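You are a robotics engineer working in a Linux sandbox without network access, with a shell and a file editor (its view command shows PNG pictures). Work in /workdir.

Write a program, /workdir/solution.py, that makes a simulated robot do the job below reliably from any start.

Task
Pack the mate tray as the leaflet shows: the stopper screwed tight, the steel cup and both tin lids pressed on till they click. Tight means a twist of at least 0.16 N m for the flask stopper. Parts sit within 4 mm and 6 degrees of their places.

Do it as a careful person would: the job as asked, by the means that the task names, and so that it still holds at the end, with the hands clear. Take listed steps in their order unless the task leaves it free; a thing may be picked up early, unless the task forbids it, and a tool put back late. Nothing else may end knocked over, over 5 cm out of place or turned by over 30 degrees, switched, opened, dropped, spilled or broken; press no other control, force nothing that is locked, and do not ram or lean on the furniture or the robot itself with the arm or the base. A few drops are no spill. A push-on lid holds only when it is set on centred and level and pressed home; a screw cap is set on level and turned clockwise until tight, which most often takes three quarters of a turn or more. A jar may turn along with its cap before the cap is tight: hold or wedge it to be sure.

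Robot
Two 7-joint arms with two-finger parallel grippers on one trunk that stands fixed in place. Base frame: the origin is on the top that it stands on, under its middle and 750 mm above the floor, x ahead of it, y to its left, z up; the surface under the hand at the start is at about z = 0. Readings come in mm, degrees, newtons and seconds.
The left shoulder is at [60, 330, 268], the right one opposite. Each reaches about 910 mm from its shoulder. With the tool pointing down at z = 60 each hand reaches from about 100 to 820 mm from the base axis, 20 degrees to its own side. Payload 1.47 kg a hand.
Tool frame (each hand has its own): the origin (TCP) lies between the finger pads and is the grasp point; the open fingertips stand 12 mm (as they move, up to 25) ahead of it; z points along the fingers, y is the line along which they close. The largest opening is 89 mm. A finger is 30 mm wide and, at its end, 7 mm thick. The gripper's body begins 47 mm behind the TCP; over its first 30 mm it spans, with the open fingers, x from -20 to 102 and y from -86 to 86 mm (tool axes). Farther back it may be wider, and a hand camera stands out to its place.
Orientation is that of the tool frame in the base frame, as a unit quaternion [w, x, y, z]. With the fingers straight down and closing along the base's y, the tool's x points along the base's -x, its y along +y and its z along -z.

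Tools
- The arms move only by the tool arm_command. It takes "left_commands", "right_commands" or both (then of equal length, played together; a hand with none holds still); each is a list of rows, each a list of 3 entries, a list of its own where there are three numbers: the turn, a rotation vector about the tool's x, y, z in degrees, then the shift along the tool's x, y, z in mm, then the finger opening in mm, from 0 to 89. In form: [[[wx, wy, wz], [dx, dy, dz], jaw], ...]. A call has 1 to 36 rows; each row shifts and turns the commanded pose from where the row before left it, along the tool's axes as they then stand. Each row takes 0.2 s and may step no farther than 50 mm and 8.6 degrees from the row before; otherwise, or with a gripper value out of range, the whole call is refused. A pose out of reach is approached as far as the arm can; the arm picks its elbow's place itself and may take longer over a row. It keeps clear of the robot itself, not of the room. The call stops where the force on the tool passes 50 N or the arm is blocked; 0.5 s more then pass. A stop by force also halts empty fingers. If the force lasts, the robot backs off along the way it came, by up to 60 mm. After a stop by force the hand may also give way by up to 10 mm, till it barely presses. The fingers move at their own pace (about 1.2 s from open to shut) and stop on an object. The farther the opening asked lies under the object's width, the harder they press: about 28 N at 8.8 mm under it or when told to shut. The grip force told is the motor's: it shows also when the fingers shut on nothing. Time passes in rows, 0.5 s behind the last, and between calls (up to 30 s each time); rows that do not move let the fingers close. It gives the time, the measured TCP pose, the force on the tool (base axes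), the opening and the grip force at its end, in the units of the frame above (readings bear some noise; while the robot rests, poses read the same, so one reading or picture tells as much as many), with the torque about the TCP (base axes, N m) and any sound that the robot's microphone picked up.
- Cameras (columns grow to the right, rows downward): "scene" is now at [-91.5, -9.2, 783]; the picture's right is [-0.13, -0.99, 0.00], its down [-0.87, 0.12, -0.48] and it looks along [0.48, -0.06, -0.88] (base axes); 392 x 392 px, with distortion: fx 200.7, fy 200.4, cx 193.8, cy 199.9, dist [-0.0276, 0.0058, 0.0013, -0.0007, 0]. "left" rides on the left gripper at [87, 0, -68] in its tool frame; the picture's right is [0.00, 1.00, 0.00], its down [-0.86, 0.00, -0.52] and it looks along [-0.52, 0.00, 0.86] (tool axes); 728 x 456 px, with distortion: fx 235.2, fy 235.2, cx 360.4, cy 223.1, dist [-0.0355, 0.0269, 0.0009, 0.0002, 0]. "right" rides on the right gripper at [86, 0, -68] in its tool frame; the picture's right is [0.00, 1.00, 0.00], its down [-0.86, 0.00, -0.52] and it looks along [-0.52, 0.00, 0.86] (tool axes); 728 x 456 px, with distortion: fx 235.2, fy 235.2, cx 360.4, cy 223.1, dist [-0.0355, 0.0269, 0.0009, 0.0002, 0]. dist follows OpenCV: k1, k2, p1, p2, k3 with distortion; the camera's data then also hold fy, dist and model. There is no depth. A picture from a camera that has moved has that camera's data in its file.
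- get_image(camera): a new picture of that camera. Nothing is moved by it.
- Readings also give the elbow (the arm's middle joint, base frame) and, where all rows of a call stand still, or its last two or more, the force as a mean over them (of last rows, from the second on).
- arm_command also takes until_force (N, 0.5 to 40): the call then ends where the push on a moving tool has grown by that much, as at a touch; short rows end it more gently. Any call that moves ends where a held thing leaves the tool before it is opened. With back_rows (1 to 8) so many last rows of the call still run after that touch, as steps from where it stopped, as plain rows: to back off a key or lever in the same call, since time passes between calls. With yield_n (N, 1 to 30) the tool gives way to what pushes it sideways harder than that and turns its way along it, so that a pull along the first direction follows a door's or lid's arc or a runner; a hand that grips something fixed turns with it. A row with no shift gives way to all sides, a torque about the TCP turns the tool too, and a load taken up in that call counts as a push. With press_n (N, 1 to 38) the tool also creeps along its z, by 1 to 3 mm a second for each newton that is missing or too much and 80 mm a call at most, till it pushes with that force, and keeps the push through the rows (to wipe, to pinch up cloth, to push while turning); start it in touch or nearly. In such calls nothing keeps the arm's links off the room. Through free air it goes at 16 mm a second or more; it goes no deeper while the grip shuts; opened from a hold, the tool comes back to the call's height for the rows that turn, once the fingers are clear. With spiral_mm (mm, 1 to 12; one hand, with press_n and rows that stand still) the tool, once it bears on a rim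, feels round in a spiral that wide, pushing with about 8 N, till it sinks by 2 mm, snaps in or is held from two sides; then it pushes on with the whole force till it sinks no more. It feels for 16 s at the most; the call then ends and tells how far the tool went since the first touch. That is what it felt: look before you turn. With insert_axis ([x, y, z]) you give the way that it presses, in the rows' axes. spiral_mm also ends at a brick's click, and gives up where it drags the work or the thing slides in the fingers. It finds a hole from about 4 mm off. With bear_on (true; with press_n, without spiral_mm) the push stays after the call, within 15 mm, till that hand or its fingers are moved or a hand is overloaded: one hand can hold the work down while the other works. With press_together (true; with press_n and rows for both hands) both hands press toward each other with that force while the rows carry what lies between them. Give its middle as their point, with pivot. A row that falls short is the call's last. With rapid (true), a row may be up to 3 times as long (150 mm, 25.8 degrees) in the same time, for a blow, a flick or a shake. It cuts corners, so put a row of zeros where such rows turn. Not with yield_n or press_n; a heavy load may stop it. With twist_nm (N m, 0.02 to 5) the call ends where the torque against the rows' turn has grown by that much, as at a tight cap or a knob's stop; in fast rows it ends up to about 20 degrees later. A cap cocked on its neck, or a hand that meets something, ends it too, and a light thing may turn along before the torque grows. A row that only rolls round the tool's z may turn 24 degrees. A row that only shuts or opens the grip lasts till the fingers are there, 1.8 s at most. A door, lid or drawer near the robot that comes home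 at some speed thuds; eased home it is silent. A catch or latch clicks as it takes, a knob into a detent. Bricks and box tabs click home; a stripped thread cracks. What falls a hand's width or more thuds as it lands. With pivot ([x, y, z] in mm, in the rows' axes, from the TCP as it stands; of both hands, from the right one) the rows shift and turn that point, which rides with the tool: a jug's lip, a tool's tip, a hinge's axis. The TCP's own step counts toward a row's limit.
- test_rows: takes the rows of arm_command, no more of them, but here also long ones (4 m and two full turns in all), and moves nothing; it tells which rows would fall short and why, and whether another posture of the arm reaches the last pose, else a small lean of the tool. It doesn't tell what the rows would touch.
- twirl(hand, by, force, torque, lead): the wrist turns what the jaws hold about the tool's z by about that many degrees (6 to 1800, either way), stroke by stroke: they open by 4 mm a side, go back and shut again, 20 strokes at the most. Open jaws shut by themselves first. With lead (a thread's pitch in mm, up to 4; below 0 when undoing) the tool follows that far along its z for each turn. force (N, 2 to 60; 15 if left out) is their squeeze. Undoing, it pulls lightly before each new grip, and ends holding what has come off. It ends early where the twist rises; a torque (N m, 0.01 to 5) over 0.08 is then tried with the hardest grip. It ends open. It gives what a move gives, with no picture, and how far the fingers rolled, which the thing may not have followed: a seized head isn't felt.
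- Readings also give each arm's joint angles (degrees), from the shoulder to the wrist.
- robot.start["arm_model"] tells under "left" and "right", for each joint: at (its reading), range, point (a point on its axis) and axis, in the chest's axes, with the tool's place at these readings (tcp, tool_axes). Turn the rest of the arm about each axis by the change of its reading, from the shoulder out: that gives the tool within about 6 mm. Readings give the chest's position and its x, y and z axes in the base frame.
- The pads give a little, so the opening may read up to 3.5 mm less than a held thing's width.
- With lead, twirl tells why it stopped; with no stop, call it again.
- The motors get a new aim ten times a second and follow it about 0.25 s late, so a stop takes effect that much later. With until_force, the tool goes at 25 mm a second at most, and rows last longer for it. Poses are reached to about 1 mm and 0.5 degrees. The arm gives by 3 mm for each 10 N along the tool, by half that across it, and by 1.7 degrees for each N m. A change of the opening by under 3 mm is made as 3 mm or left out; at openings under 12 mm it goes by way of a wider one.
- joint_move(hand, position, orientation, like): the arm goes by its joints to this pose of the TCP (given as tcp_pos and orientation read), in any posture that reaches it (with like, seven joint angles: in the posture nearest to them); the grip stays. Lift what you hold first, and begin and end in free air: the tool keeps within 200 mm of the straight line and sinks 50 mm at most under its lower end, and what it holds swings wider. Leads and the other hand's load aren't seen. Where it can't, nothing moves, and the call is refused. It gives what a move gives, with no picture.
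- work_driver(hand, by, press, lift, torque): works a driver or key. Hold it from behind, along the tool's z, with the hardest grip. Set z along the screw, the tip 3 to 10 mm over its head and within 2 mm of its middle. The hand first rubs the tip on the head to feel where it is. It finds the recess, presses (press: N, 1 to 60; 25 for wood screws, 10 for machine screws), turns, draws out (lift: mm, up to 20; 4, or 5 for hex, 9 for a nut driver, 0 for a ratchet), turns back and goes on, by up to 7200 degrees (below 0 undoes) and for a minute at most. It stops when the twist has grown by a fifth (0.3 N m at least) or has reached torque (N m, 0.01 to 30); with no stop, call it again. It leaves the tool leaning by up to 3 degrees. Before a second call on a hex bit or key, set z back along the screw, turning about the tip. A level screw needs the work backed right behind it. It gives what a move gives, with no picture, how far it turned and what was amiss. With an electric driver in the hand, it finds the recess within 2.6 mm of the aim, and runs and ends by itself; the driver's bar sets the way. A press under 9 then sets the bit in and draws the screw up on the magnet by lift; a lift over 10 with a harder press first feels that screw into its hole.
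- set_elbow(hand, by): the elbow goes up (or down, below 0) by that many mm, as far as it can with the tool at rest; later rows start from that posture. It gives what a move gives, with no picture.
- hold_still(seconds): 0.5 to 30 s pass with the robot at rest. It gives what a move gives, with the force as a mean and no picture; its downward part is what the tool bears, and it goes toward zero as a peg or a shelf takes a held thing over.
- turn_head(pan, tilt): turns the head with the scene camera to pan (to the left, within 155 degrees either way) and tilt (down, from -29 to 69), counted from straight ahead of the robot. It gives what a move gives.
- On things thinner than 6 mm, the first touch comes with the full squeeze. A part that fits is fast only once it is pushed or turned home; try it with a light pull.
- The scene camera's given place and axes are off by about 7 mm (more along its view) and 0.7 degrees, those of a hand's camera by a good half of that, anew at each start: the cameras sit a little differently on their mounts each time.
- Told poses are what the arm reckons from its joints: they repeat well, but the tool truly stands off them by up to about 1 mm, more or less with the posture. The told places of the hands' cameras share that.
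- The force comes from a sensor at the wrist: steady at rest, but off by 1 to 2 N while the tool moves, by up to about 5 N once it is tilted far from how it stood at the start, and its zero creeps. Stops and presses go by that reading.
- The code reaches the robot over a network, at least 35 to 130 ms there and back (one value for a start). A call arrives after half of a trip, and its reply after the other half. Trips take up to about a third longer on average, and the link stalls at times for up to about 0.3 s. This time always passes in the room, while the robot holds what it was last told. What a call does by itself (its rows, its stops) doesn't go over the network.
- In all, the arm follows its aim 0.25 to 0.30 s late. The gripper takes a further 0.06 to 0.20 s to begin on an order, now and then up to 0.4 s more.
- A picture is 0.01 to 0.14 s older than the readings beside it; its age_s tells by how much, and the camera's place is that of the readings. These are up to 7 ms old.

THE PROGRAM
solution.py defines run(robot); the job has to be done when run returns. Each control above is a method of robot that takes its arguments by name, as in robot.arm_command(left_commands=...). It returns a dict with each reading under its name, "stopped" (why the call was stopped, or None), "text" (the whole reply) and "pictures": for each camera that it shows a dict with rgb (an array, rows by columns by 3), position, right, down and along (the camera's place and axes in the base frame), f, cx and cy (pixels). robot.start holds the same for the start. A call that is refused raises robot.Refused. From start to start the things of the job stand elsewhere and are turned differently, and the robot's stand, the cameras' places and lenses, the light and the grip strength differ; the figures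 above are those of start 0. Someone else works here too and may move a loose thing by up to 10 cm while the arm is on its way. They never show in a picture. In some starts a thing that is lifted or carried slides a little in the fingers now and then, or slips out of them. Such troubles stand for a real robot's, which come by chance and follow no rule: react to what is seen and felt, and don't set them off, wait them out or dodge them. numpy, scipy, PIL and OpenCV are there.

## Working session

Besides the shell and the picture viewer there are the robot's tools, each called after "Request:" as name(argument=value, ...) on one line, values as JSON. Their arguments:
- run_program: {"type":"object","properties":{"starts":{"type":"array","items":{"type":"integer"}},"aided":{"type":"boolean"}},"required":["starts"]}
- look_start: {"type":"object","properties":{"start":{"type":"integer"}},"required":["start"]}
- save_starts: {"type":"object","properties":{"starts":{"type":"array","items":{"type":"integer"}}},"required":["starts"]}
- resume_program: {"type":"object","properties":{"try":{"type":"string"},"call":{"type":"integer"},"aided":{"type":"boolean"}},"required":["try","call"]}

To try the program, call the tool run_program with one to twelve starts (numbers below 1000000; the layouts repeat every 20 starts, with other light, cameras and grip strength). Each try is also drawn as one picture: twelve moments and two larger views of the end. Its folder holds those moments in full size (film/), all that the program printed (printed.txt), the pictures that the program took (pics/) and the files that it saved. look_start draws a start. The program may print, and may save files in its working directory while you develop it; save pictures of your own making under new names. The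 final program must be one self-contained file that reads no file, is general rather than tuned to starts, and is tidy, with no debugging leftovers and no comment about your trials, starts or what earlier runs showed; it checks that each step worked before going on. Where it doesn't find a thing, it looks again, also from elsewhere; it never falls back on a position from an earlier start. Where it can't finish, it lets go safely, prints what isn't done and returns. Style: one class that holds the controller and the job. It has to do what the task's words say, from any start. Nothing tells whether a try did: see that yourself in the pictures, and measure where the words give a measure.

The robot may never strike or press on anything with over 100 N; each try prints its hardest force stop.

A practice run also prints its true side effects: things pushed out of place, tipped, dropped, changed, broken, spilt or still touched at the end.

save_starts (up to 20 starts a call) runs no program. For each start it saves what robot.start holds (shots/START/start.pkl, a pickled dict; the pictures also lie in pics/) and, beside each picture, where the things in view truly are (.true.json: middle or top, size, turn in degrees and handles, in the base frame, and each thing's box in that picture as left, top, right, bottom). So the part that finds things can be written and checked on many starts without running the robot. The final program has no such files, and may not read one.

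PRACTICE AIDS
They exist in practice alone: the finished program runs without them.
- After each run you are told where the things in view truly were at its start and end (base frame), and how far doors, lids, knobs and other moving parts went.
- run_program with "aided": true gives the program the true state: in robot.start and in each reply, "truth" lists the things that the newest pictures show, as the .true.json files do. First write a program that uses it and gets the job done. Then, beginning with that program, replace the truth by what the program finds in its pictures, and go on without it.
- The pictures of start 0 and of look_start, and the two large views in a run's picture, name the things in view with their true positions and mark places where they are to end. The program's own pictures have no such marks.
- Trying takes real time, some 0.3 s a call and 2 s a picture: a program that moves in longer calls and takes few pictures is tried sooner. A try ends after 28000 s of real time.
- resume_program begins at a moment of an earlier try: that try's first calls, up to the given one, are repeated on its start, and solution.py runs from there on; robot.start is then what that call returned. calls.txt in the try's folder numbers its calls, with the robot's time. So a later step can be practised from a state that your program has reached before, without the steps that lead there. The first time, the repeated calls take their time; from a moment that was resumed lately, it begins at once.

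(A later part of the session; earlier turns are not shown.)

```bash
cd /workdir && cat src/6_robot.py
```

```text
# ---------------------------------------------------------------- the controller

OPEN, SHUT = 89, 0
CRUISE = 200      # whatever travels stays above this height
PARKED = 125      # an idle arm is turned outward by this much
HOVER = 60        # a hand looks and lifts this far over its grip
ATTEMPTS = 10     # tries for each part
STANDOFF = 90     # hands that meet in the air close in from this far
SPARE = 6         # what a plan leaves over at the arm's limits
OUTLOOKS = (420, 180), (360, 110), (360, -110)    # distance and turn of the hands for pictures of the whole table
MIDDLE = 320, 0   # where both hands work best
STILL = [0, 0, 0], [0, 0, 0]

# How far a part that lies too close to something is pushed, and how the tool may be tilted for that.
PUSH_LENGTHS = 50, 90
PUSH_TILTS = (0, 0), (-18, 0), (18, 0), (0, -20), (-38, 0), (38, 0)

# Where a part is tried next, if it doesn't go in at its measured place.
OFFSETS = [(0, 0)] + [pose(rz=turn)[:2, 0] * reach
                      for reach, first in ((1.2, 0), (2.3, 30)) for turn in range(first, 360, 60)]
SLOT_OFFSETS = (0, 0), (-1.2, 0), (1.2, 0), (0, 0.9), (0, -0.9), (-2.4, 0), (2.4, 0), (-3.6, 0), (3.6, 0)


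class Refusal(RuntimeError):
    """A move can't be made."""


class MateTrayPacker:
    """Finds the parts and packs them one by one, checking each step.

    A step that goes wrong raises RuntimeError; it is then tried again after a new look.
    """

    def __init__(self, robot):
        self.robot, self.now = robot, dict(robot.start)
        self.arms = {hand: arm_of(robot.start, hand) for hand in OTHER}
        self.mounts = {hand: pose() for hand in OTHER}
        self.aims = {hand: self.tool(hand) for hand in OTHER}
        self.jaws = {hand: OPEN for hand in OTHER}
        self.places = {"mast": pose(), **{f"{hand} base": pose(*self.arms[hand].base) for hand in OTHER}}
        self.seats = {name: (host, seat) for name, (host, seat, _) in HOLDERS.items()}
        self.tables = {}
        self.calibrated = False
        self.held = None
        self.packed = []
        self.attempt = None
        self.failures = []
        self.efforts = {}
        self.clicked = False

    # ------------------------------------------------------------ moving

    def call(self, control, **arguments):
        try:
            self.now = getattr(self.robot, control)(**arguments)
        except self.robot.Refused as refusal:
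            raise Refusal(f"{control} was refused: {refusal}") from None
        self.clicked |= "snap" in str(self.now.get("heard"))
        return self.now["stopped"]

    def tool(self, hand):
        w, x, y, z = self.now[f"{hand}_orientation"]
        return pose_from(self.now[f"{hand}_tcp_pos"], Rotation.from_quat([x, y, z, w]).as_matrix().T)

    def angles(self, hand):
        return np.array(self.now[f"{hand}_joint angles"])

    def play(self, hand, rows, **options):
        """Runs rows with one hand, and tells why they were stopped, if they were."""
        for first in range(0, len(rows), 36):
            if self.call("arm_command", **{f"{hand}_commands": rows[first:first + 36]}, **options):
                break
        for turn, shift, _ in rows:
            self.aims[hand] = self.aims[hand] @ pose(*shift, *turn)
        if self.now["stopped"] or "yield_n" in options:
            self.aims[hand] = self.tool(hand)
        return self.now["stopped"]

    def head_for(self, hand, goal, step, turn_step=8.0, **options):
        return self.play(hand, rows_between(self.aims[hand], goal, self.jaws[hand], step, turn_step), **options)

    def move(self, hand, goal, step=35.0, turn_step=8.0, **options):
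        """Goes straight to a pose through free air."""
        stopped = self.head_for(hand, goal, step, turn_step, **options)
        if stopped or np.linalg.norm(self.tool(hand)[:3, 3] - goal[:3, 3]) > 6:
            self.aims[hand] = self.tool(hand)
            raise RuntimeError(f"the {hand} hand fell short: {stopped}")

    def creep(self, hand, goal):
        """Goes among the things, slowly enough to stop at a touch."""
        self.move(hand, goal, 5.0, 3.0, until_force=5)

    def settle(self, hand, goal):
        """Goes to a pose nearby as exactly as the arm can."""
        self.swing(hand, goal, self.angles(hand))

    def set_jaws(self, hand, opening):
        self.jaws[hand] = opening
        self.play(hand, [[*STILL, opening]])

    def swing(self, hand, goal, angles):
        x, y, z, w = Rotation.from_matrix(goal[:3, :3]).as_quat()
        if self.call("joint_move", hand=hand, position=goal[:3, 3].tolist(),
                     orientation=[w, x, y, z], like=angles.tolist()):
            self.aims[hand] = self.tool(hand)
            raise RuntimeError(f"the {hand} arm was stopped: {self.now['stopped']}")
        self.aims[hand] = goal

    def load(self, hand):
        return self.held if self.held and self.held.hand == hand else None

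    def aloft(self, hand, tool, load):
        """The pose over this one, drawn in as far as reach demands, that passes over all parts."""
        arm, lowest = self.arms[hand], tool[2, 3] - 25
        if load:
            lowest = min(lowest, apply(tool @ load.pose, SHAPES[load.name].skin)[:, 2].min())
        above = raised(tool, max(CRUISE - lowest, 0))
        inward = pose(*pose(rz=bearing_of(arm, tool))[:3, 0] * -20)
        for _ in range(6):
            if self.elbow_room(hand, above) < 45 or (gap_between(pose(*arm.base), above) > 560
                                                     and angles_for(arm, raised(above, 12)) is None):
                above = inward @ above
        return above

    def room(self, tool, opening, load=None, ignore=None):
        """How far a hand and its load stay from the things."""
        things = [(SHAPES[name], place) for name, place in self.places.items() if name != ignore]
        room = room_around(gripper_shape(round(opening)), tool, things)
        return room_around(SHAPES[load.name], tool @ load.pose, things, room) if load else room

    def elbow_room(self, hand, tool, opening=60):
        """How far a hand stays from the other arm, while that one is parked."""
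        other, arm = OTHER[hand], self.arms[OTHER[hand]]
        things = [(SHAPES[f"{other} {part}"], pose(*arm.base, rz=turn))
                  for part, turn in (("arm", -PARKED * arm.side), ("base", 0))]
        return room_around(gripper_shape(round(opening)), tool, things, 45.0)

    def stance(self, hand, tool, spare=0):
        """The joint angles for a pose if the arm's links are free there, or None."""
        arm = self.arms[hand]
        angles = angles_for(arm, tool, spare / 2)
        if angles is None:
            return None
        links = links_of(arm, angles)
        wrist = links[12:][links[12:, 2] < 430]
        if len(wrist) and np.linalg.norm(wrist[:, :2] - arm.base[:2], axis=1).min() < 137 + spare:
            return None
        for name in ("mast", "wall", "leaflet"):
            if name in self.places and distance_to(
                    SHAPES[name].solids, apply(inverse(self.places[name]), links)).min() < 58 + spare:
                return None
        return angles

    def legs(self, hand, start, goal, margin):
        """Poses with joint angles for a swing between two postures, or None if something is in its way."""
        arm, load = self.arms[hand], self.load(hand)
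        change = np.abs(goal - start)
        tools = [posture(arm, angles)[0]
                 for angles in np.linspace(start, goal, int(max(change[:6].max() / 4, change[6] / 15)) + 3)]
        rooms = [min(self.room(tool, self.jaws[hand], load), self.elbow_room(hand, tool) - 20) for tool in tools]
        if min(rooms) < min(margin, rooms[0] - 1, rooms[-1] - 1):
            return None
        tilted = load and lean_of(tools[-1] @ DOWN) > 8 > max(lean_of(tools[end] @ load.pose) for end in (0, -1))
        count = int(max(change[0] / 100, change[6] / 60 if tilted else 0)) + 1
        legs = []
        for angles in np.linspace(start, goal, count + 1)[1:]:
            tool = posture(arm, angles)[0]
            if tilted:
                tool = upright(tool @ load.pose, tool[:3, 3]) @ inverse(load.pose)
            legs.append((tool, angles))
        return legs

    def travel(self, hand, goal):
        """Rises, swings over the things and comes straight down to a pose."""
        self.park(OTHER[hand])
        self.rise(hand)
        self.swing_to(hand, self.aloft(hand, goal, self.load(hand)))
        if self.tool(hand)[2, 3] > goal[2, 3] + 3:
            self.move(hand, goal)

    def rise(self, hand):
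        above = self.aloft(hand, self.tool(hand), self.load(hand))
        if above[2, 3] > self.tool(hand)[2, 3] + 5:
            self.move(hand, above)

    def detours(self, hand, tool):
        """Postures near a pose that lead away from the wall, the mast and the other arm."""
        arm, postures = self.arms[hand], []
        bearing, radius = bearing_of(arm, tool), gap_between(pose(*arm.base), tool)
        for turn, distance in ((0, 360), (-15, np.clip(radius, 330, 600)), (-15, 400), (-30, max(radius, 260))):
            detour = around(arm, bearing + turn * np.sign(bearing), distance, max(tool[2, 3], 320))
            detour[:3, :3] = pose(rz=turn * np.sign(bearing))[:3, :3] @ tool[:3, :3]
            postures.append(angles_for(arm, detour))
        return [angles for angles in postures if angles is not None]

    def routes(self, hand, goal):
        """The free ways to a pose, the straight one first; each is a list of poses with joint angles."""
        start, end = self.angles(hand), angles_for(self.arms[hand], goal)
        leaving, coming = self.detours(hand, self.tool(hand)), self.detours(hand, goal)
        routes = [[], *([via] for via in coming + leaving), *([a, b] for a in leaving for b in coming)]
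        for margin, route in product((20, 10), routes) if end is not None else ():
            legs = [self.legs(hand, *pair, margin) for pair in zip([start, *route], [*route, end])]
            if None not in legs:
                yield sum(legs, [])[:-1] + [(goal, end)]

    def swing_to(self, hand, goal):
        """Swings to a pose, by a detour if need be."""
        for route in self.routes(hand, goal):
            with suppress(Refusal):
                for tool, angles in route:
                    self.swing(hand, tool, angles)
                return
        raise Refusal(f"the {hand} hand has no free way")

    def park(self, hand):
        arm = self.arms[hand]
        rest = around(arm, -PARKED * arm.side, 440, 335)
        if gap_between(self.tool(hand), rest) > 20:
            self.rise(hand)
            self.swing_to(hand, rest)

    # ------------------------------------------------------------ looking

    def look(self, hand):
        self.call("hold_still", seconds=0.5)
        picture = self.robot.get_image(camera=hand)["pictures"][hand]
        gripper = gripper_shape(max(round(self.now[f"{hand}_opening"]), 11))
        view = view_of(picture, hand, [(gripper.solids[:-1], self.tool(hand))])
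        view.camera = view.told @ self.mounts[hand]
        return view

    def scene(self):
        """Where all things are, the held part included."""
        if self.held:
            return {**self.places, self.held.name: self.tool(self.held.hand) @ self.held.pose}
        return dict(self.places)

    def with_contents(self, name, place):
        """The places of a thing and of all that sits in it."""
        places = {name: place}
        for part, (host, seat) in self.seats.items():
            if host == name:
                places.update(self.with_contents(part, place @ seat))
        return places

    def put(self, name, place):
        self.places.update(self.with_contents(name, place))
        if name == "leaflet":
            self.places["wall"] = pose(place[0, 3] + 97, rz=-90)

    def measure(self, views, name, span=4.0):
        """Measures a thing near its known place; tells how much of it is in sight, and what share is confirmed."""
        places, start = self.scene(), self.places[name]
        standing = lean_of(start) < 1
        pivot = start if standing else pose(*apply(start, SHAPES[name].middle))
        turn = 0.0 if standing and (name == "straw" or not SHAPES[name].repeat) else 3.0
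        end_on = standing and "divider" in name and all(
            abs(apply(inverse(start), view.camera[:3, 3])[1]) < 35 for view in views)
        spans = (0 if end_on else span, span, 0, 0, 0, turn)
        places[name] = best_shift(views, name, places, pivot, lattice(spans, (0.8, 0.8, 1, 1, 1, 1.5)))
        leeway = (3, 3, 0.7, 0.25, 0.25, turn) if name == "tray" else spans
        seen, share = fit_edges(views, places, {name: (pivot, leeway)})[name]
        if name == "tray":
            places[name] = at_height(upright(places[name], apply(places[name], (0, 0, SHAPES[name].high[2]))), 0)
        return places[name], seen, share

    def confirm(self, views, name, span=4.0):
        place, seen, share = self.measure(views, name, span)
        if share < 0.35:
            raise RuntimeError(f"the {name} isn't where it was expected")
        if seen > 40:
            self.put(name, place)

    def measure_held(self, view):
        """Measures how the held part sits in the fingers, where it may slide down or tip; tells whether that worked."""
        name, tool, places = self.held.name, self.tool(self.held.hand), self.scene()
        view, pads = without_edges(view, places, name), tool @ pose(z=finger_reach(self.held.width) - 8)
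        pivot = upright(pads @ DOWN, pads[:3, 3])
        slide = 0 if "divider" in name else 10  # a divider is seen end on, and shows only its side shift
        spans = (0, 1, slide, 0, 12 if SHAPES[name].high[2] > 50 else 0, 0)
        places[name] = best_shift([view], name, places, pivot, lattice(spans, (1, 0.5, 1, 1, 1, 1)))
        leeway = np.where(spans, (1, 0.7, 1, 1, 1, 1), (0.1, 0, 0, 0.3, 0.1, 0.1))
        _, share = fit_edges([view], places, {name: (pivot, leeway)})[name]
        if share > 0.3:
            self.held.pose = inverse(tool) @ places[name]
        return share > 0.3

    # ------------------------------------------------------------ finding

    def views_of(self, hand, place):
        """Close pictures of a place from three sides."""
        arm, views = self.arms[hand], []
        bearing, radius = bearing_of(arm, place), gap_between(pose(*arm.base), place)
        for turn in (180, 60, -60):
            for height, inward in ((225, 0), (225, 60), (290, 0), (290, 80), (300, 160)):
                tool = around(arm, bearing, max(radius - inward, 250 + inward), height, turn)
                if (self.stance(hand, tool, SPARE) is not None and self.room(tool, OPEN, self.load(hand)) > 25
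                        and self.elbow_room(hand, tool, OPEN) > 40):
                    with suppress(Refusal):
                        self.travel(hand, tool)
                        views.append(self.look(hand))
                        break
< truncated lines 305-371 >
...ame, area=WHOLE_TABLE, astray=False):
        """Searches the pictures for a thing; tells whether they show it.

        A thing that has gone astray may have fallen over, and gets a close look where it seems to be.
        """
        best = self.likeliest(views, name, area, astray and name in STEPS)
        if astray and best and (best.edges < 0.45 or lean_of(best.place) > 3):
            spot = best.place @ pose(*SHAPES[name].middle)
            views += self.views_of(self.held.hand if self.held else "left" if spot[1, 3] > 0 else "right", spot)
            best = self.likeliest(views, name, area_around(spot, 120), name in STEPS)
        if best is None or best.edges < 0.3:
            return False
        self.put(name, best.place)
        return True

    def seek(self, views, names, needed, astray=False):
        """Finds the things, looking from elsewhere while the pictures don't show all that are needed."""
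        for outlook in (None, *OUTLOOKS[::-1]):
            if outlook:
                views += self.overview(*outlook)
            names = [name for name in names if not self.find(views, name, astray=astray) and name in needed]
            if not names:
                return
        raise RuntimeError(f"the {names[0]} is nowhere to be seen")

    def calibrate(self, views):
        """Fits the cameras' seats on the hands and the things' places to each other."""
        loose = {name: (place, (3, 3, 0, 0, 0, 2 if SHAPES[name].repeat and name != "straw" else 0))
                 for name, place in self.places.items() if SHAPES[name].edges}
        self.calibrated = True
        return fit_edges(views, self.places, loose, (6, 5, 4, 3, 2, 1.5, 1.5), self.mounts)

    def survey(self):
        """Finds all things on the table, first by their colours, then by their edges."""
        for hand in OTHER:
            self.move(hand, at_height(self.tool(hand), 335))
        views = self.overview(*OUTLOOKS[0])
        self.seek(views, LOOSE, set(LOOSE) - {"carton"})
        for hand in reversed(self.arms):
            views += self.views_of(hand, self.places["tray"])
        self.calibrate(views)
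        self.seek(views, [name for name in LOOSE if SHAPES[name].edges
                          and not self.find(views, name, area_around(self.places[name], 15))], LOOSE)
        return self.calibrate(views)

    def look_again(self, hand, name, spot):
        """Looks around the spot of a mishap, and searches for all that isn't where it was; tells what is missing."""
        views, missing = self.views_of(hand, spot), []
        things = [*(each for each in LOOSE if SHAPES[each].edges), name]
        for thing in sorted(dict.fromkeys(things), key=lambda each: each in self.places):
            if thing in self.packed or thing == name and (self.held or name == "stopper" and self.is_in_place(name)):
                continue
            share = 0.0
            if thing in self.places:
                place, seen, share = self.measure(views, thing)
                if share > 0.4 and seen > 30:
                    self.put(thing, place)
                if (gap_between(self.places[thing], spot) > 200 or share > 0.4 and thing in self.seats
                        or thing != name and (share > 0.4 or seen < 60) or not views):
                    continue
            self.seats.pop(thing, None)
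            if not self.find(views, thing, area_around(spot, 230), astray=True) and share <= 0.4:
                missing.append(thing)
        return views, missing

    # ------------------------------------------------------------ planning

    def effort(self, load, tool, opening):
        """What it costs to bring a hand down to a pose to take or leave a load; infinite if that can't be done."""
        key = load.hand, opening, (np.round(tool, 2) + 0.0).tobytes()
        if key not in self.efforts:
            self.efforts[key] = self.effort_anew(load, tool, opening)
        return self.efforts[key]

    def effort_anew(self, load, tool, opening):
        hand, hover = load.hand, raised(tool, HOVER)
        if apply(tool, gripper_shape(round(opening)).skin)[:, 2].min() < 0:
            return np.inf
        angles = self.stance(hand, tool, SPARE)
        if angles is None or self.stance(hand, hover, SPARE) is None:
            return np.inf
        room, elbow_room = self.room(tool, opening, None, load.name), self.elbow_room(hand, tool, opening)
        above = self.aloft(hand, hover, load)
        if room <= 2 or self.stance(hand, above) is None:
            return np.inf
        for share in (0, 0.3, 0.6, 1):
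            between = hover + share * (above - hover)
            room = min(room, self.room(between, opening, None, load.name))
            elbow_room = min(elbow_room, self.elbow_room(hand, between, opening))
            if room <= 2 or elbow_room < 8 or (gap_between(hover, between) > 1
                                               and self.room(between, opening, load, load.name) < 6):
                return np.inf
        radius = gap_between(pose(*self.arms[hand].base), tool)
        failures = sum(hand == other and np.abs(tool - failed)[:3, :3].max() < 0.4 and gap_between(tool, failed) < 40
                       for other, failed in self.failures)
        return (5 * failures + 20 / room + (45 - elbow_room) ** 2 / 50 + max(abs(angles[6]) - 110, 0) / 25
                + max(abs(radius - 420) - 150, 0) / 50)

    def best_goal(self, load, goals):
        """The cheapest of the goals for a part in a hand, with its cost."""
        costs = []
        for goal in goals:
            tool = goal @ inverse(load.pose)
            blind = (self.places["tray"] - tool)[:3, 3] @ tool[:3, 0]
            costs.append(self.effort(load, tool, load.width + 9) + max(blind, -30) / 25)
        return goals[np.argmin(costs)], min(costs)

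    def best_transfer(self, name, source, goals, tilts):
        """The cheapest hand, grip and goal for carrying a part from the source to one of the goals, or None."""
        model, best = SHAPES[name], Record(cost=np.inf)
        jaw = model.jaw + 10 * (lean_of(source) > 12 and "divider" in name)
        source = righted(name, source)
        for tilt in tilts:
            level_grips = [grip for grip in grips_of(name, tilt) if abs((source @ grip)[2, 1]) < 0.14]
            for hand, grip in product(OTHER, level_grips):
                plan = Record(name=name, hand=hand, pose=inverse(grip), width=model.width, jaw=jaw)
                plan.cost = self.effort(plan, source @ grip, jaw) + abs(tilt) / 6
                if plan.cost < best.cost:
                    plan.goal, cost = self.best_goal(plan, goals)
                    plan.cost += cost + abs(wrap(yaw_of(plan.goal) - yaw_of(source))) / 200
                    best = min(best, plan, key=lambda each: each.cost)
            if best.cost < abs(tilt) / 6 + 4:
                break
        return best if best.cost < np.inf else None

    def homes(self, name, exact):
        """A part's place in the tray, turned as the leaflet draws it or in any way that fits."""
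        host, place, _ = STEPS[name]
        turn = SHAPES[name].repeat if exact or "divider" in name else 0
        return [self.places[host] @ place @ pose(rz=angle) for angle in range(0, 360, turn or 15)]

    def plan_packing(self, name, source):
        """A way to pack a part; if that is easy enough, turned just as the leaflet draws it."""
        tilts = (0, -15, 15, -25, 25) if STEPS[name][0] == "tray" else (0,)
        plan = self.best_transfer(name, source, self.homes(name, True), tilts)
        if SHAPES[name].repeat and (plan is None or plan.cost > 12):
            plan = self.best_transfer(name, source, self.homes(name, False), tilts)
        return plan

    def free_spots(self, name):
        """The best spots on the table for setting a part down."""
        points = np.array([(x, y, 10.0) for x in range(180, 481, 25) for y in range(-275, 276, 25)])
        room = np.min([distance_to(SHAPES[other].solids, apply(inverse(place), points))
                       for other, place in self.places.items() if other != name], axis=0)
        merit = np.minimum(room, 95) - np.linalg.norm(points[:, :2] - MIDDLE, axis=1) / 15
        return [pose(*points[index, :2]) for index in np.argsort(-merit)[:12] if room[index] > 45]

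    def plan_relay(self, name):
        """A way to stand a part on a free spot from which it can be packed, or None."""
        for spot in self.free_spots(name) if name not in HOLDERS else ():
            if self.plan_packing(name, spot):
                goals = [spot @ pose(rz=turn) for turn in range(0, 360, 15)]
                plan = self.best_transfer(name, self.places[name], goals, (0, -15, 15, -25, 25, -35, 35))
                if plan:
                    return plan
        return None

    def meeting_for(self, giving, taking):
        """A part's pose in the air at which one hand can give it to the other, with its cost."""
        grips = {each.hand: inverse(each.pose) for each in (giving, taking)}
        room = min(room_around(gripper_shape(round(giving.jaw)), grips[giving.hand] @ pose(z=-back),
                               [(gripper_shape(taking.jaw), grips[taking.hand])]) for back in (0, 20))
        for roll in (0, -30, 30, -60, 60, -90, 90, -120, 120, -150, 150, 180) if room > 2 else ():
            place = meeting(self.arms[giving.hand].side, *grips.values(), roll)
            tools = [(hand, place @ grip @ pose(z=-back)) for hand, grip in grips.items() for back in (0, STANDOFF)]
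            if all(tool[2, 2] < 0.1 and self.stance(hand, tool, 20) is not None for hand, tool in tools):
                return place, 20 / room
        return None, np.inf

    def pinchings(self, name, source):
        """The ways to pick up a part that has fallen over, the cheapest first."""
        plans = []
        for (pinch, width, bite), hand, play in product(pinches_of(name, source), OTHER, (16, 7)):
            plan = Record(name=name, hand=hand, pose=inverse(pinch), width=width, jaw=width + play)
            tool = raised(source @ pinch, 2)  # the fingertips may come down to what the part lies on
            plan.cost = self.effort(plan, tool, plan.jaw) + lean_of(tool @ DOWN) / 10 + 4 / bite + (16 - play) / 2
            if plan.cost < np.inf and self.room(tool, width - 4, None, name) > 0:
                plans.append(plan)
        return sorted(plans, key=lambda plan: plan.cost)

    def plan_handover(self, name):
        """A way for one hand to pick up a part that has fallen over and for the other to take it, or None."""
        model, best = SHAPES[name], Record(cost=np.inf)
        for giving in self.pinchings(name, self.places[name]):
            for grip in grips_of(name, 0) if giving.cost < best.cost - 2 else ():
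                square = np.abs(giving.pose[1, :3] @ grip[:3, :2]).max() > 0.99 or "divider" in name
                taking = Record(name=name, hand=OTHER[giving.hand], pose=inverse(grip),
                                width=model.width, jaw=model.jaw)
                place, cost = self.meeting_for(giving, taking) if square else (None, np.inf)
                if place is not None:
                    cost += giving.cost + min(self.best_goal(taking, self.homes(name, False))[1], 30)
                    if cost < best.cost:
                        best = Record(cost=cost, giving=giving, taking=taking, place=place)
        return best if best.cost < np.inf else None

    def room_for(self, name, place):
        """How far a part at this pose stays from the other things."""
        return room_around(SHAPES[name], place,
                           [(SHAPES[other], where) for other, where in self.places.items() if other != name])

    def plan_removal(self, name):
        """A way to lay a fallen part on a free spot, where it can be gripped anywhere, or None."""
        model, source = SHAPES[name], self.places[name]
        for plan in self.pinchings(name, source)[:8]:
            lowest = min(apply(source, model.skin)[:, 2].min(),
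                         apply(source @ inverse(plan.pose), gripper_shape(round(plan.width)).skin)[:, 2].min())
            lying = pose(*-apply(source, model.middle)[:2], 0.5 - lowest) @ source
            goals = [spot @ pose(rz=turn) @ lying for spot in self.free_spots(name) for turn in range(0, 360, 45)]
            goals = sorted(goals, key=lambda goal: -self.room_for(name, goal))[:24]
            if goals and self.room_for(name, goals[-1]) > 5:
                plan.goal, cost = self.best_goal(plan, goals)
                if cost < np.inf:
                    return plan
        return None

    def strokes(self, name, way, length):
        """The first and last tool poses with which shut fingers can push a part along the x of a frame."""
        part, fingers = [(SHAPES[name], self.places[name])], gripper_shape(SHUT)
        skin = apply(inverse(way) @ self.places[name], SHAPES[name].skin)
        for tilt, aside, turn in product(PUSH_TILTS, (0, -8, 8), range(0, 360, 90)):
            tool = pose(skin[:, 0].min() - 22, aside, 0, *tilt) @ pose(z=finger_reach(SHUT), rz=turn) @ DOWN
            height, room = 1.5 - apply(tool, fingers.skin)[:, 2].min(), -np.inf
            while room <= 2 and height < skin[:, 2].max() - 2:
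                path = [way @ pose(along, 0, height) @ tool for along in np.linspace(0, length + 10, 6)]
                room = min(self.room(each, SHUT, None, name) for each in path)
                height += max(2.1 - room, 3)
            if room > 2 and room_around(fingers, path[0], part) > 2 and any(
                    room_around(fingers, each, part) < -1.5 for each in path):
                yield path[0], path[-1]

    def plan_push(self, name):
        """A way to push a fallen part toward the open, best to where the fingers fit around it, or None."""
        source, pushes = self.places[name], []
        middle = apply(source, SHAPES[name].middle)[:2]
        for turn, length in product(range(0, 360, 15), PUSH_LENGTHS):
            way = pose(*middle, rz=heading_of(name, source) + turn)
            path = [pose(*way[:3, 0] * along) @ source for along in np.linspace(0, length, 5)]
            rooms = [self.room_for(name, place) for place in path]
            if min(rooms) > min(rooms[0], 0) - 1.5:
                merit = (40 * bool(self.pinchings(name, path[-1])) + rooms[-1] - abs(wrap(turn, 90)) / 3 - length / 10
                         - np.linalg.norm(middle + length * way[:2, 0] - MIDDLE) / 10)
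                pushes.append((merit, way, length))
        for _, way, length in sorted(pushes, key=lambda push: -push[0]):
            for (first, last), hand in product(self.strokes(name, way, length), OTHER):
                plan = Record(name=name, hand=hand, pose=inverse(first) @ source, first=first, last=last)
                if self.effort(plan, first, SHUT) < np.inf and self.effort(plan, last, SHUT) < np.inf:
                    return plan
        return None
```

```bash
cd /workdir && cat src/7_job.py
```

```text
    # ------------------------------------------------------------ handling

    def feel_down(self, hand, stages, force, **options):
        """Goes down by stages of (depth, mm a row) till the push has grown by that force."""
        down, rows = self.tool(hand)[:3, :3].T @ (0, 0, -1), []
        for depth, step in stages:
            count = int(np.ceil(depth / step))
            rows += [[[0, 0, 0], (down * depth / max(count, 1)).tolist(), self.jaws[hand]]] * count
        return self.play(hand, rows, until_force=force, **options)

    def lean(self, hand, force):
        """Bears down harder by that force, without being pushed aside; tells the force reached."""
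        give = give_of(self.arms[hand], self.angles(hand))
        self.head_for(hand, pose(*-force * give) @ self.aims[hand], 4.0)
        return self.now[f"{hand}_ft_force"][2]

    def holds(self, hand, width):
        self.set_jaws(hand, SHUT)
        return abs(self.now[f"{hand}_opening"] - width) < 3

    def reach_for(self, name, hand, grip, opening):
        """Closes in on a thing, looking at it on the way."""
        def over(height):
            return raised(righted(name, self.places[name]) @ grip, height)

        def check():
            if lean_of(self.places[name]) < 35:  # a fallen part has just had a close look
                self.confirm([self.look(hand)], name)

        self.attempt = hand, over(0)
        self.travel(hand, self.aloft(hand, over(HOVER + 10), None))
        self.jaws[hand] = opening
        check()
        self.creep(hand, over(HOVER))
        check()
        self.settle(hand, over(HOVER))
        self.creep(hand, over(0))
        check()

    def take(self, plan):
        """Grips a part as planned and lifts it."""
        name, hand, grip = plan.name, plan.hand, inverse(plan.pose)
        if "divider" in name:
            self.attempt = hand, self.places[name] @ grip
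            self.confirm(self.views_of(hand, self.places[name]), name, 8.0)
        self.reach_for(name, hand, grip, plan.jaw)
        if not self.holds(hand, plan.width):
            raise RuntimeError(f"the fingers didn't get the {name}")
        self.seats.pop(name, None)
        source = righted(name, self.places.pop(name))
        x, _, z = (inverse(self.tool(hand)) @ source - plan.pose)[:3, 3]
        self.held = Record(name=name, hand=hand, pose=pose(x, 0, z) @ plan.pose, width=plan.width,
                           rest=source if lean_of(plan.pose @ DOWN) > 55 else None, seat=None, tried=False)
        self.move(hand, raised(self.aims[hand], HOVER), 12)

    def hand_over(self, plan):
        """Passes the held part to the other hand."""
        name, giver, taker = self.held.name, self.held.hand, plan.taking.hand
        giving, taking = plan.place @ inverse(self.held.pose), plan.place @ inverse(plan.taking.pose)
        self.held.tried = True
        self.travel(giver, giving)
        self.set_jaws(taker, plan.taking.jaw)
        self.swing_to(taker, taking @ pose(z=-STANDOFF))
        try:
            self.creep(taker, taking)
            if not self.holds(taker, plan.taking.width):
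                raise RuntimeError(f"the {taker} hand didn't get the {name}")
        except RuntimeError:
            self.set_jaws(taker, plan.taking.jaw)
            self.move(taker, taking @ pose(z=-STANDOFF), 15)
            raise
        self.set_jaws(giver, plan.giving.jaw)
        self.held = Record(name=name, hand=taker, pose=plan.taking.pose, width=plan.taking.width,
                           rest=None, seat=None, tried=False)
        self.attempt = taker, taking
        self.move(giver, giving @ pose(z=-STANDOFF), 15)

    def push(self, plan):
        """Pushes a fallen part along with shut fingers."""
        hand = plan.hand
        self.attempt = hand, plan.first
        self.travel(hand, raised(plan.first, HOVER))
        self.set_jaws(hand, SHUT)
        self.creep(hand, plan.first)
        self.head_for(hand, plan.last, 4.0, until_force=6)
        self.move(hand, raised(self.aims[hand], HOVER), 15)
        self.set_jaws(hand, OPEN)

    def leave(self, host, seat):
        """Notes that the held part now sits in a host."""
        self.seats[self.held.name] = host, seat
        self.places[self.held.name], self.held = self.places[host] @ seat, None

    def withdraw(self, hand, opening):
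        self.set_jaws(hand, opening)
        self.move(hand, raised(self.aims[hand], HOVER), 15)

    def set_down(self, place):
        """Sets the held part on the table."""
        name, hand = self.held.name, self.held.hand
        self.attempt = hand, place @ inverse(self.held.pose)
        self.travel(hand, self.aloft(hand, raised(place @ inverse(self.held.pose), 30), self.held))
        self.measure_held(self.look(hand))
        self.creep(hand, raised(place @ inverse(self.held.pose), 30))
        self.feel_down(hand, [(40, 1.5)], 4)
        opening = min(self.held.width + 22, OPEN)
        self.places[name], self.held = place, None
        self.withdraw(hand, opening)

    def sink(self, home, depth):
        """Feels the held part down toward the tool's home pose; tells whether it got there."""
        name, hand = self.held.name, self.held.hand

        def height():
            return self.tool(hand)[2, 3] - home[2, 3]

        if "divider" in name and self.feel_down(hand, [(min(14, height() - 4), 1.2)], 5, yield_n=1):
            return False
        for leaning in (False, True):
            if leaning and "divider" in name and height() > 30:
                break
            if leaning:
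                self.lean(hand, 8)
                self.lean(hand, -8)
            slow = np.clip(height() - depth + 8, 0, max(height() - 4, 0))
            self.feel_down(hand, [(slow, 1.2), (height() - 4 - slow, 4), (16, 1.5)], 3)
            if height() < SEATED.get(name, min(13, depth - 3)):
                return True
        return False

    def insert(self, host, seat, depth):
        """Lines the held part up over its seat in the host, and feels it in."""
        name, hand = self.held.name, self.held.hand

        def over(height):
            return raised(self.places[host] @ seat @ inverse(self.held.pose), height)

        def line_up():
            view = self.look(hand)
            if not self.measure_held(view):
                raise RuntimeError(f"the {name} doesn't sit in the fingers as it should")
            self.confirm([view], host)
            if self.stance(hand, over(0)) is None or self.room(over(0), self.held.width + 9) < 0:
                self.held.tried = True
                raise RuntimeError(f"the {name} can't be put in as it is held")

        self.attempt, self.clicked = (hand, over(0)), False
        self.travel(hand, self.aloft(hand, over(depth + 25), self.held))
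        line_up()
        self.creep(hand, over(depth + 12))
        for x, y in SLOT_OFFSETS if "divider" in name else OFFSETS:
            line_up()
            self.settle(hand, pose(*over(0)[:3, :2] @ (x, y)) @ over(depth + 7))
            if self.sink(over(0), depth):
                break
            if "divider" in name:  # if it was stopped over the rim, it has slid down in the fingers
                self.held.pose = self.held.pose @ pose(z=min(over(depth)[2, 3] - self.tool(hand)[2, 3], 0))
            self.move(hand, at_height(self.aims[hand], over(depth + 12)[2, 3]), 10)
        else:
            self.held.tried = True
            raise RuntimeError(f"the {name} doesn't go into the {host}")
        if name not in SEATED or name == "cup":
            self.lean(hand, 9)
            self.lean(hand, -9)

    def set_aside(self):
        """Sets the held part on a free spot, or, if it was picked up lying, back where it lay."""
        load, self.efforts = self.held, {}
        if load.rest is not None:
            return self.set_down(load.rest)
        for spot in self.free_spots(load.name):
            goal, cost = self.best_goal(load, [spot @ pose(rz=turn) for turn in range(0, 360, 15)])
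            if cost < np.inf:
                return self.set_down(goal)
        raise RuntimeError(f"there is no room to set the {load.name} down")

    def put_back(self):
        """Puts the held part into its holder if it has one, or else sets it aside."""
        load, self.efforts = self.held, {}
        if load.name not in HOLDERS or load.rest is not None:
            return self.set_aside()
        host, seat, depth = HOLDERS[load.name]
        goal, cost = self.best_goal(load, [self.places[host] @ seat @ pose(rz=turn)
                                           for turn in range(0, 360, 180 if "divider" in load.name else 15)])
        if cost == np.inf:
            return self.set_aside()
        seat = inverse(self.places[host]) @ goal
        self.insert(host, seat, depth)
        self.leave(host, seat)
        return self.withdraw(load.hand, SHAPES[load.name].jaw)

    def touch_top(self, hand, name):
        """Sets the shut fingertips on a packed part; tells how far it stands over its place."""
        top = self.places[name][:3, 3] + (0, 0, SHAPES[name].high[2] + finger_reach(SHUT))
        self.set_jaws(hand, SHUT)
        self.settle(hand, pose_from(top + (0, 0, 14), self.tool(hand)[:3, :3].T))
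        self.feel_down(hand, [(22, 1.5)], 3)
        return self.tool(hand)[2, 3] - top[2]

    def press_on(self, hand, name):
        """Presses on a lid or the cup, harder and harder, till it clicks."""
        self.touch_top(hand, name)
        rest, force = self.aims[hand], 0.0
        for _ in range(8):
            force = self.lean(hand, min(10, 47 - force))
            if self.clicked or force > 45.5:
                break
        self.head_for(hand, rest, 5.0)
        self.move(hand, raised(rest, 30), 15)
        if not self.clicked:
            raise RuntimeError(f"the {name} didn't click")

    def free_turn(self, hand, hold):
        """The first and last angle of the longest stroke that the hand has room for about a pose."""
        limits = []
        for direction in (-10, 10):
            limit, wrist = 0, angles_for(self.arms[hand], hold)[6]
            while abs(limit) < 170:
                tool = hold @ pose(rz=limit + direction)
                angles = self.stance(hand, tool)
                if (angles is None or abs(angles[6] - wrist) > 30 or self.elbow_room(hand, tool) < 20
                        or self.room(tool, 50, None, "stopper") < 3):
                    break
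                limit, wrist = limit + direction, angles[6]
            limits.append(limit)
        return max(limits[0], limits[1] - 170), limits[1]

    def twist(self, hand, angle, force, turn_step, torque):
        """Turns the stopper while pressing the flask down, so that the flask can't turn along.

        Tells whether the torque was reached.
        """
        self.lean(hand, force)
        torque -= min(self.now[f"{hand}_ft_torque"][2], 0.05)
        goal = self.aims[hand] @ pose(z=angle * 3 / 360, rz=angle)
        stopped = self.head_for(hand, goal, 5.0, turn_step, twist_nm=torque)
        if not stopped:
            self.lean(hand, -force)
        return "torque" in str(stopped)

    def regrip(self, hand, tool):
        self.set_jaws(hand, SHAPES["stopper"].width + 10)
        self.move(hand, tool, turn_step=24)
        self.settle(hand, tool)
        if not self.holds(hand, SHAPES["stopper"].width):
            raise RuntimeError("the fingers lost the stopper")

    def screw(self, hand):
        """Runs the stopper down its thread by strokes, then tightens it."""
        hold = at_height(self.tool(hand), self.places["flask"][2, 3] + 183)
        first, last = self.free_turn(hand, hold)
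        seated = last > 20 and self.twist(hand, last, 22, 10, 0.15)
        for _ in range(1300 // max(last - first, 40)):
            self.regrip(hand, hold @ pose(rz=first))
            if seated:
                break
            seated = self.twist(hand, last - first, 22, 10, 0.15)
        for force in (28, 38):
            if self.twist(hand, min(last - first, 60), force, 2.5, 0.33):
                return
            self.regrip(hand, hold @ pose(rz=first))
        raise RuntimeError("the stopper didn't get tight")

    # ------------------------------------------------------------ the job

    def is_in_place(self, name):
        return name in self.seats and self.seats[name][0] == STEPS[name][0]

    def pick_up_fallen(self, name):
        """Gets a fallen part upright into a hand, or else moves it to where that can be done."""
        if plan := self.plan_handover(name):
            self.take(plan.giving)
            self.hand_over(plan)
            self.efforts = {}
            goal, cost = self.best_goal(self.held, self.homes(name, True))
            if cost > 12:
                goal, cost = self.best_goal(self.held, self.homes(name, False))
            return goal if cost < np.inf else self.put_back()
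        if plan := self.plan_removal(name):
            self.take(plan)
            self.set_down(plan.goal)
        elif plan := self.plan_push(name):
            self.push(plan)
        else:
            raise RuntimeError(f"neither hand can get hold of the {name}")
        del self.places[name]
        self.take_stock(plan.hand, name, self.tool(plan.hand))
        return None

    def fetch(self, name):
        """Takes a part with a grip that can pack it; if need be, it is first moved or stood up."""
        for _ in range(4):
            self.efforts = {}
            plan, goal = self.plan_packing(name, self.places[name]), None
            relay = self.plan_relay(name) if plan is None or plan.cost > 12 else None
            if relay and (plan is None or relay.cost < plan.cost - 4):
                self.take(relay)
                self.set_down(relay.goal)
            elif plan:
                self.take(plan)
                goal = plan.goal
            else:
                goal = self.pick_up_fallen(name)
            if goal is not None:
                self.held.seat = inverse(self.places[STEPS[name][0]]) @ goal
                return
        raise RuntimeError(f"neither hand can fetch the {name}")

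    def stow(self, name):
        """Puts the held part into its place, fastens it and checks it."""
        (host, _, depth), hand, seat = STEPS[name], self.held.hand, self.held.seat
        self.insert(host, seat, depth)
        self.leave(host, seat)
        if name == "stopper":
            return self.tighten(hand)
        self.withdraw(hand, SHAPES[name].width + 9)
        self.confirm([self.look(hand)], name)
        if host != "tray":
            self.press_on(hand, name)

    def tighten(self, hand):
        """Screws down the stopper, on which the hand's fingers lie, and checks it."""
        self.screw(hand)
        self.withdraw(hand, SHAPES["stopper"].width + 9)
        if self.touch_top(hand, "stopper") > 3:
            raise RuntimeError("the stopper isn't down on its seat")

    def finish(self, name):
        """Carries a part's step on from where it stands."""
        if not self.is_in_place(name) or STEPS[name][0] != "tray" and name != "stopper" and not self.clicked:
            if not self.held:
                self.fetch(name)
            self.stow(name)
        elif name == "stopper":
            self.efforts = {}
            plan = self.best_transfer(name, self.places[name], [self.places[name]], (0,))
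            if plan is None:
                raise RuntimeError("neither hand can reach the stopper")
            self.reach_for("flask", plan.hand, self.seats[name][1] @ inverse(plan.pose), plan.jaw)
            self.regrip(plan.hand, self.aims[plan.hand])
            self.tighten(plan.hand)

    def get_clear(self):
        """Lifts the working hand after a mishap; tells where that happened."""
        hand, spot = self.attempt
        with suppress(Refusal):
            self.settle(hand, self.tool(hand))
        if not self.held:
            self.set_jaws(hand, min(self.now[f"{hand}_opening"] + 9, OPEN))
        elif not self.holds(hand, self.held.width):
            spot, self.held = self.scene()[self.held.name], None
            self.set_jaws(hand, 30)
        self.rise(hand)
        return hand, spot

    def take_stock(self, hand, name, spot):
        """Looks where things are now; a held part is put back if it hinders that, or is of no use as it is held."""
        views, missing = self.look_again(hand, name, spot)
        needed = {name, STEPS[name][0]}.intersection(missing)
        if self.held and (needed or self.held.tried or self.held.seat is None):
            self.put_back()
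        elif self.held:
            self.held.tried = True
        self.seek(views, missing, needed, astray=True)

    def recover(self, name):
        self.failures.append(self.attempt)
        hand, spot = self.get_clear()
        self.take_stock(hand, name, spot)

    def pack(self, name):
        """Does one step of the leaflet; tells whether it worked."""
        for attempt in range(ATTEMPTS):
            try:
                if attempt:
                    self.recover(name)
                self.finish(name)
                self.packed.append(name)
                return True
            except RuntimeError as trouble:
                self.report(trouble)
        return False

    def report(self, trouble):
        print(f"Trouble: {trouble}.")

    def clear_away(self):
        """Sets down what is held, and takes both hands away."""
        for let_go in (self.put_back, self.set_aside, self.set_aside):
            try:
                if len(self.packed) < len(STEPS) and self.attempt:
                    self.get_clear()
                if self.held:
                    let_go()
                for hand in OTHER:
                    self.park(hand)
                return
            except RuntimeError as trouble:
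                self.report(trouble)

    def run(self):
        try:
            self.survey()
            for name in STEPS:
                if not self.pack(name):
                    break
        except RuntimeError as trouble:
            self.report(trouble)
        self.clear_away()
        left = [name for name in STEPS if name not in self.packed]
        print(f"Not packed: {', '.join(left)}." if left else "The tray is packed.")


def run(robot):
    MateTrayPacker(robot).run()
```

```bash
cd /workdir && sed -n 300,378p src/6_robot.py && cat src/3_arms.py
```

```text
                        and self.elbow_room(hand, tool, OPEN) > 40):
                    with suppress(Refusal):
                        self.travel(hand, tool)
                        views.append(self.look(hand))
                        break
        return views

    def overview(self, radius, turn):
        """Pictures of the whole table."""
        views = []
        for hand, arm in self.arms.items():
            self.set_jaws(hand, OPEN)
            for bearing in (-55, -15, 25, 60):
                self.travel(hand, around(arm, bearing * arm.side, radius, 335, turn))
                views.append(self.look(hand))
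            self.tables.setdefault(hand, table_colour(views[-4:]))
        return views

    def spots_of(self, name, fallen):
        """The coloured spots of a thing and of what stands out of it."""
        spots = {colour: points for colour, points in SHAPES[name].spots.items() if colour != "table" or not fallen}
        for part, place in list(self.with_contents(name, pose()).items())[1:]:
            colour, points = next(iter(SHAPES[part].spots.items()))
            points = np.c_[apply(place, points[:, :3]), points[:, 3:] @ place[:3, :3].T]
            points = points[points[:, 2] > SHAPES[name].high[2] + 2]
            if len(points):
                spots.setdefault(colour, points)
        return spots

    def sightings(self, views, name, area, fallen):
        """The places where the pictures may show a thing, each with its scores for colours and edges."""
        spots, scene, own = self.spots_of(name, fallen), self.scene(), self.with_contents(name, pose())
        others = {other: place for other, place in scene.items() if other not in own}
        masked = {"leaflet", "carton", *STEPS} if fallen else {"leaflet"}
        known = {other: place for other, place in others.items()
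                 if other in masked or not SHAPES[other].spots or next(iter(spots)) in SHAPES[other].spots}
        supports = {other: place for other, place in others.items() if SHAPES[other].edges}
        middle, turns = SHAPES[name].middle, [pose()]
        if name == "tray" or fallen and len(spots) == 1:  # its colours don't tell which way round it is
            turns.append(pose(rz=180) if name == "tray" else pose(*2 * middle, rx=180))
        heights = height_map(others) if fallen else None
        poses, scores = search(views, self.tables, name, spots, area, known, heights)
        for found, colours in zip(poses, scores):
            if not (self.calibrated and SHAPES[name].edges):
                yield Record(place=found, colours=colours, edges=1.0)
            elif colours > max(0.75 * scores.max(), 0.4):
                for turn, level in product(turns, {True, not fallen}):
                    place = levelled(name, found @ turn, heights) if fallen and level else found @ turn
                    places = {**scene, **self.with_contents(name, place)}
                    glossy = name == "straw" and lean_of(place) > 35  # its gleam would be taken for its edges
                    edges = colours ** 2 if glossy else refine(views, name, places, level)
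                    if fallen:
                        edges *= resting(name, places[name], supports) * (1 if level else 0.9)
                        edges *= 1 if lean_of(places[name]) < 35 else 0.9
                    yield Record(place=places[name], colours=colours, edges=edges)

    def likeliest(self, views, name, area, fallen):
        """The best sighting of a thing, or None."""
        if name in HOLDERS:
            host, seat, _ = HOLDERS[name]
            places = {**self.scene(), name: self.places[host] @ seat}
            edges = refine(views, name, places, True)
            found = [Record(place=places[name], colours=edges, edges=edges)]
        else:
            found = list(self.sightings(views, name, area, False))
        if fallen and not any(each.edges > 0.7 for each in found):
            found += [each for each in self.sightings(views, name, area, True)
                      if name in HOLDERS or lean_of(each.place) > 10 or each.place[2, 3] > 6]
        return max((each for each in found if each.colours > 0.43), key=lambda each: each.colours * each.edges,
                   default=None)

    def find(self, views, name, area=WHOLE_TABLE, astray=False):
        """Searches the pictures for a thing; tells whether they show it.

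        A thing that has gone astray may have fallen over, and gets a close look where it seems to be.
        """
        best = self.likeliest(views, name, area, astray and name in STEPS)
        if astray and best and (best.edges < 0.45 or lean_of(best.place) > 3):
            spot = best.place @ pose(*SHAPES[name].middle)


# ---------------------------------------------------------------- the arms

DOWN = pose(ry=180)
OTHER = {"left": "right", "right": "left"}


def pose_from(position, axes):
    matrix = pose(*position)
    left, _, right = np.linalg.svd(np.transpose(axes))
    matrix[:3, :3] = left @ right
    return matrix


def arm_of(start, hand):
    model = start["arm_model"][hand]
    chest = pose_from(start["chest position"], start["chest axes"])
    axes = np.array(model["axis"])
    return Record(chest=chest, tool=pose_from(model["tcp"], model["tool_axes"]),
                  points=np.array(model["point"]), axes=axes / np.linalg.norm(axes, axis=1)[:, None],
                  at=np.array(model["at"]), base=apply(chest, model["point"][0]) * (1, 1, 0),
                  side=1 if hand == "right" else -1)


def posture(arm, angles):
    """The tool's pose, and the joints' points and axes, at these joint angles."""
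    carried, points, axes = arm.chest, [], []
    for point, axis, change in zip(arm.points, arm.axes, angles - arm.at):
        points.append(apply(carried, point))
        axes.append(carried[:3, :3] @ axis)
        turn = pose(0, 0, 0, *(axis * change))
        turn[:3, 3] = point - turn[:3, :3] @ point
        carried = carried @ turn
    return carried @ arm.tool, np.array(points), np.array(axes)


def bearing_of(arm, target):
    """The direction from the arm's base to a pose."""
    x, y, _ = target[:3, 3] - arm.base
    return np.degrees(np.arctan2(y, x))


def around(arm, bearing, radius, height, turn=180.0):
    """A downward tool pose around the arm's base; a turn of 180 has the camera outward."""
    return pose(*arm.base, rz=bearing) @ pose(radius, 0, height, rz=turn) @ DOWN


def angles_for(arm, target, spare=0.0):
    """The joint angles that reach a pose with the elbow up, or None."""
    bearing, free = bearing_of(arm, target), [0, 1, 3, 4, 5, 6]
    yaw = np.degrees(np.arctan2(-target[0, 1], target[1, 1]))
    angles = np.array([arm.side * bearing, 0, 0, 110, 0, 70, arm.side * (bearing - yaw) - 165])
    for _ in range(25):
        tool, points, axes = posture(arm, angles)
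        error = np.r_[target[:3, 3] - tool[:3, 3], 200 * np.radians(turn_of(target @ inverse(tool)))]
        if np.linalg.norm(error) < 0.2:
            angles[6] = wrap(angles[6])
            low, high = (-165, -105, -90, 40, -130, -80, -170), (165, 105, 90, 179, 130, 168, 170)
            return angles if np.all((angles - spare > low) & (angles + spare < high)) else None
        slope = np.vstack([np.cross(axes, tool[:3, 3] - points).T, 200 * axes.T])[:, free]
        step = np.degrees(np.linalg.solve(slope.T @ slope + 20 * np.eye(6), slope.T @ error))
        angles[free] += step * min(1, 25 / np.abs(step).max())
    return None


def links_of(arm, angles):
    """Points along the middle of the upper arm, the forearm and the wrist."""
    points = posture(arm, angles)[1]
    return np.vstack([np.linspace(points[a], points[b], 6) for a, b in ((1, 3), (3, 4), (4, 6))])


def rows_between(start, goal, jaw, step, turn_step=8.0):
    """The rows that carry the tool straight from one pose to another."""
    turn, shift = turn_of(inverse(start) @ goal), goal[:3, 3] - start[:3, 3]
    count = int(np.ceil(max(np.linalg.norm(shift) / step, np.linalg.norm(turn) / turn_step, 1)))
    return [[(turn / count).tolist(),
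             ((start @ pose(0, 0, 0, *(turn * index / count)))[:3, :3].T @ shift / count).tolist(), jaw]
            for index in range(count)]


def raised(matrix, by):
    return pose(z=by) @ matrix


def at_height(matrix, height):
    return raised(matrix, height - matrix[2, 3])


def upright(matrix, pivot):
    """The pose, tipped about the pivot till its z points up."""
    axis = np.cross(matrix[:3, 2], (0, 0, 1))
    turn = axis / max(np.linalg.norm(axis), 1e-9) * lean_of(matrix)
    return pose(*pivot, *turn) @ pose(*-pivot) @ matrix


def give_of(arm, angles):
    """How far the tool is pushed from its aim by each newton from below."""
    tool, points, axes = posture(arm, angles)
    levers = np.cross(axes, tool[:3, 3] - points)[:4]
    return levers.T @ (levers[:, 2] * (0.9e-6, 1.1e-6, 1.0e-6, 1.5e-6)) + (0, 0, 0.25)


def meeting(side, first, second, roll):
    """The pose of a part in the air at which two grips on it come from the two arms; side is the first one's."""
    across = side * (first[:3, 2] - second[:3, 2])
    ahead = np.cross(across, 0.01 * first[:3, 0] - first[:3, 2] - second[:3, 2])
    axes = np.array([ahead, across, np.cross(ahead, across)])
    turn = pose_from((0, 0, 0), (axes / np.linalg.norm(axes, axis=1)[:, None]).T)
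    return pose(380, 0, 320, ry=roll) @ turn @ pose(*-(first[:3, 3] + second[:3, 3]) / 2)
```

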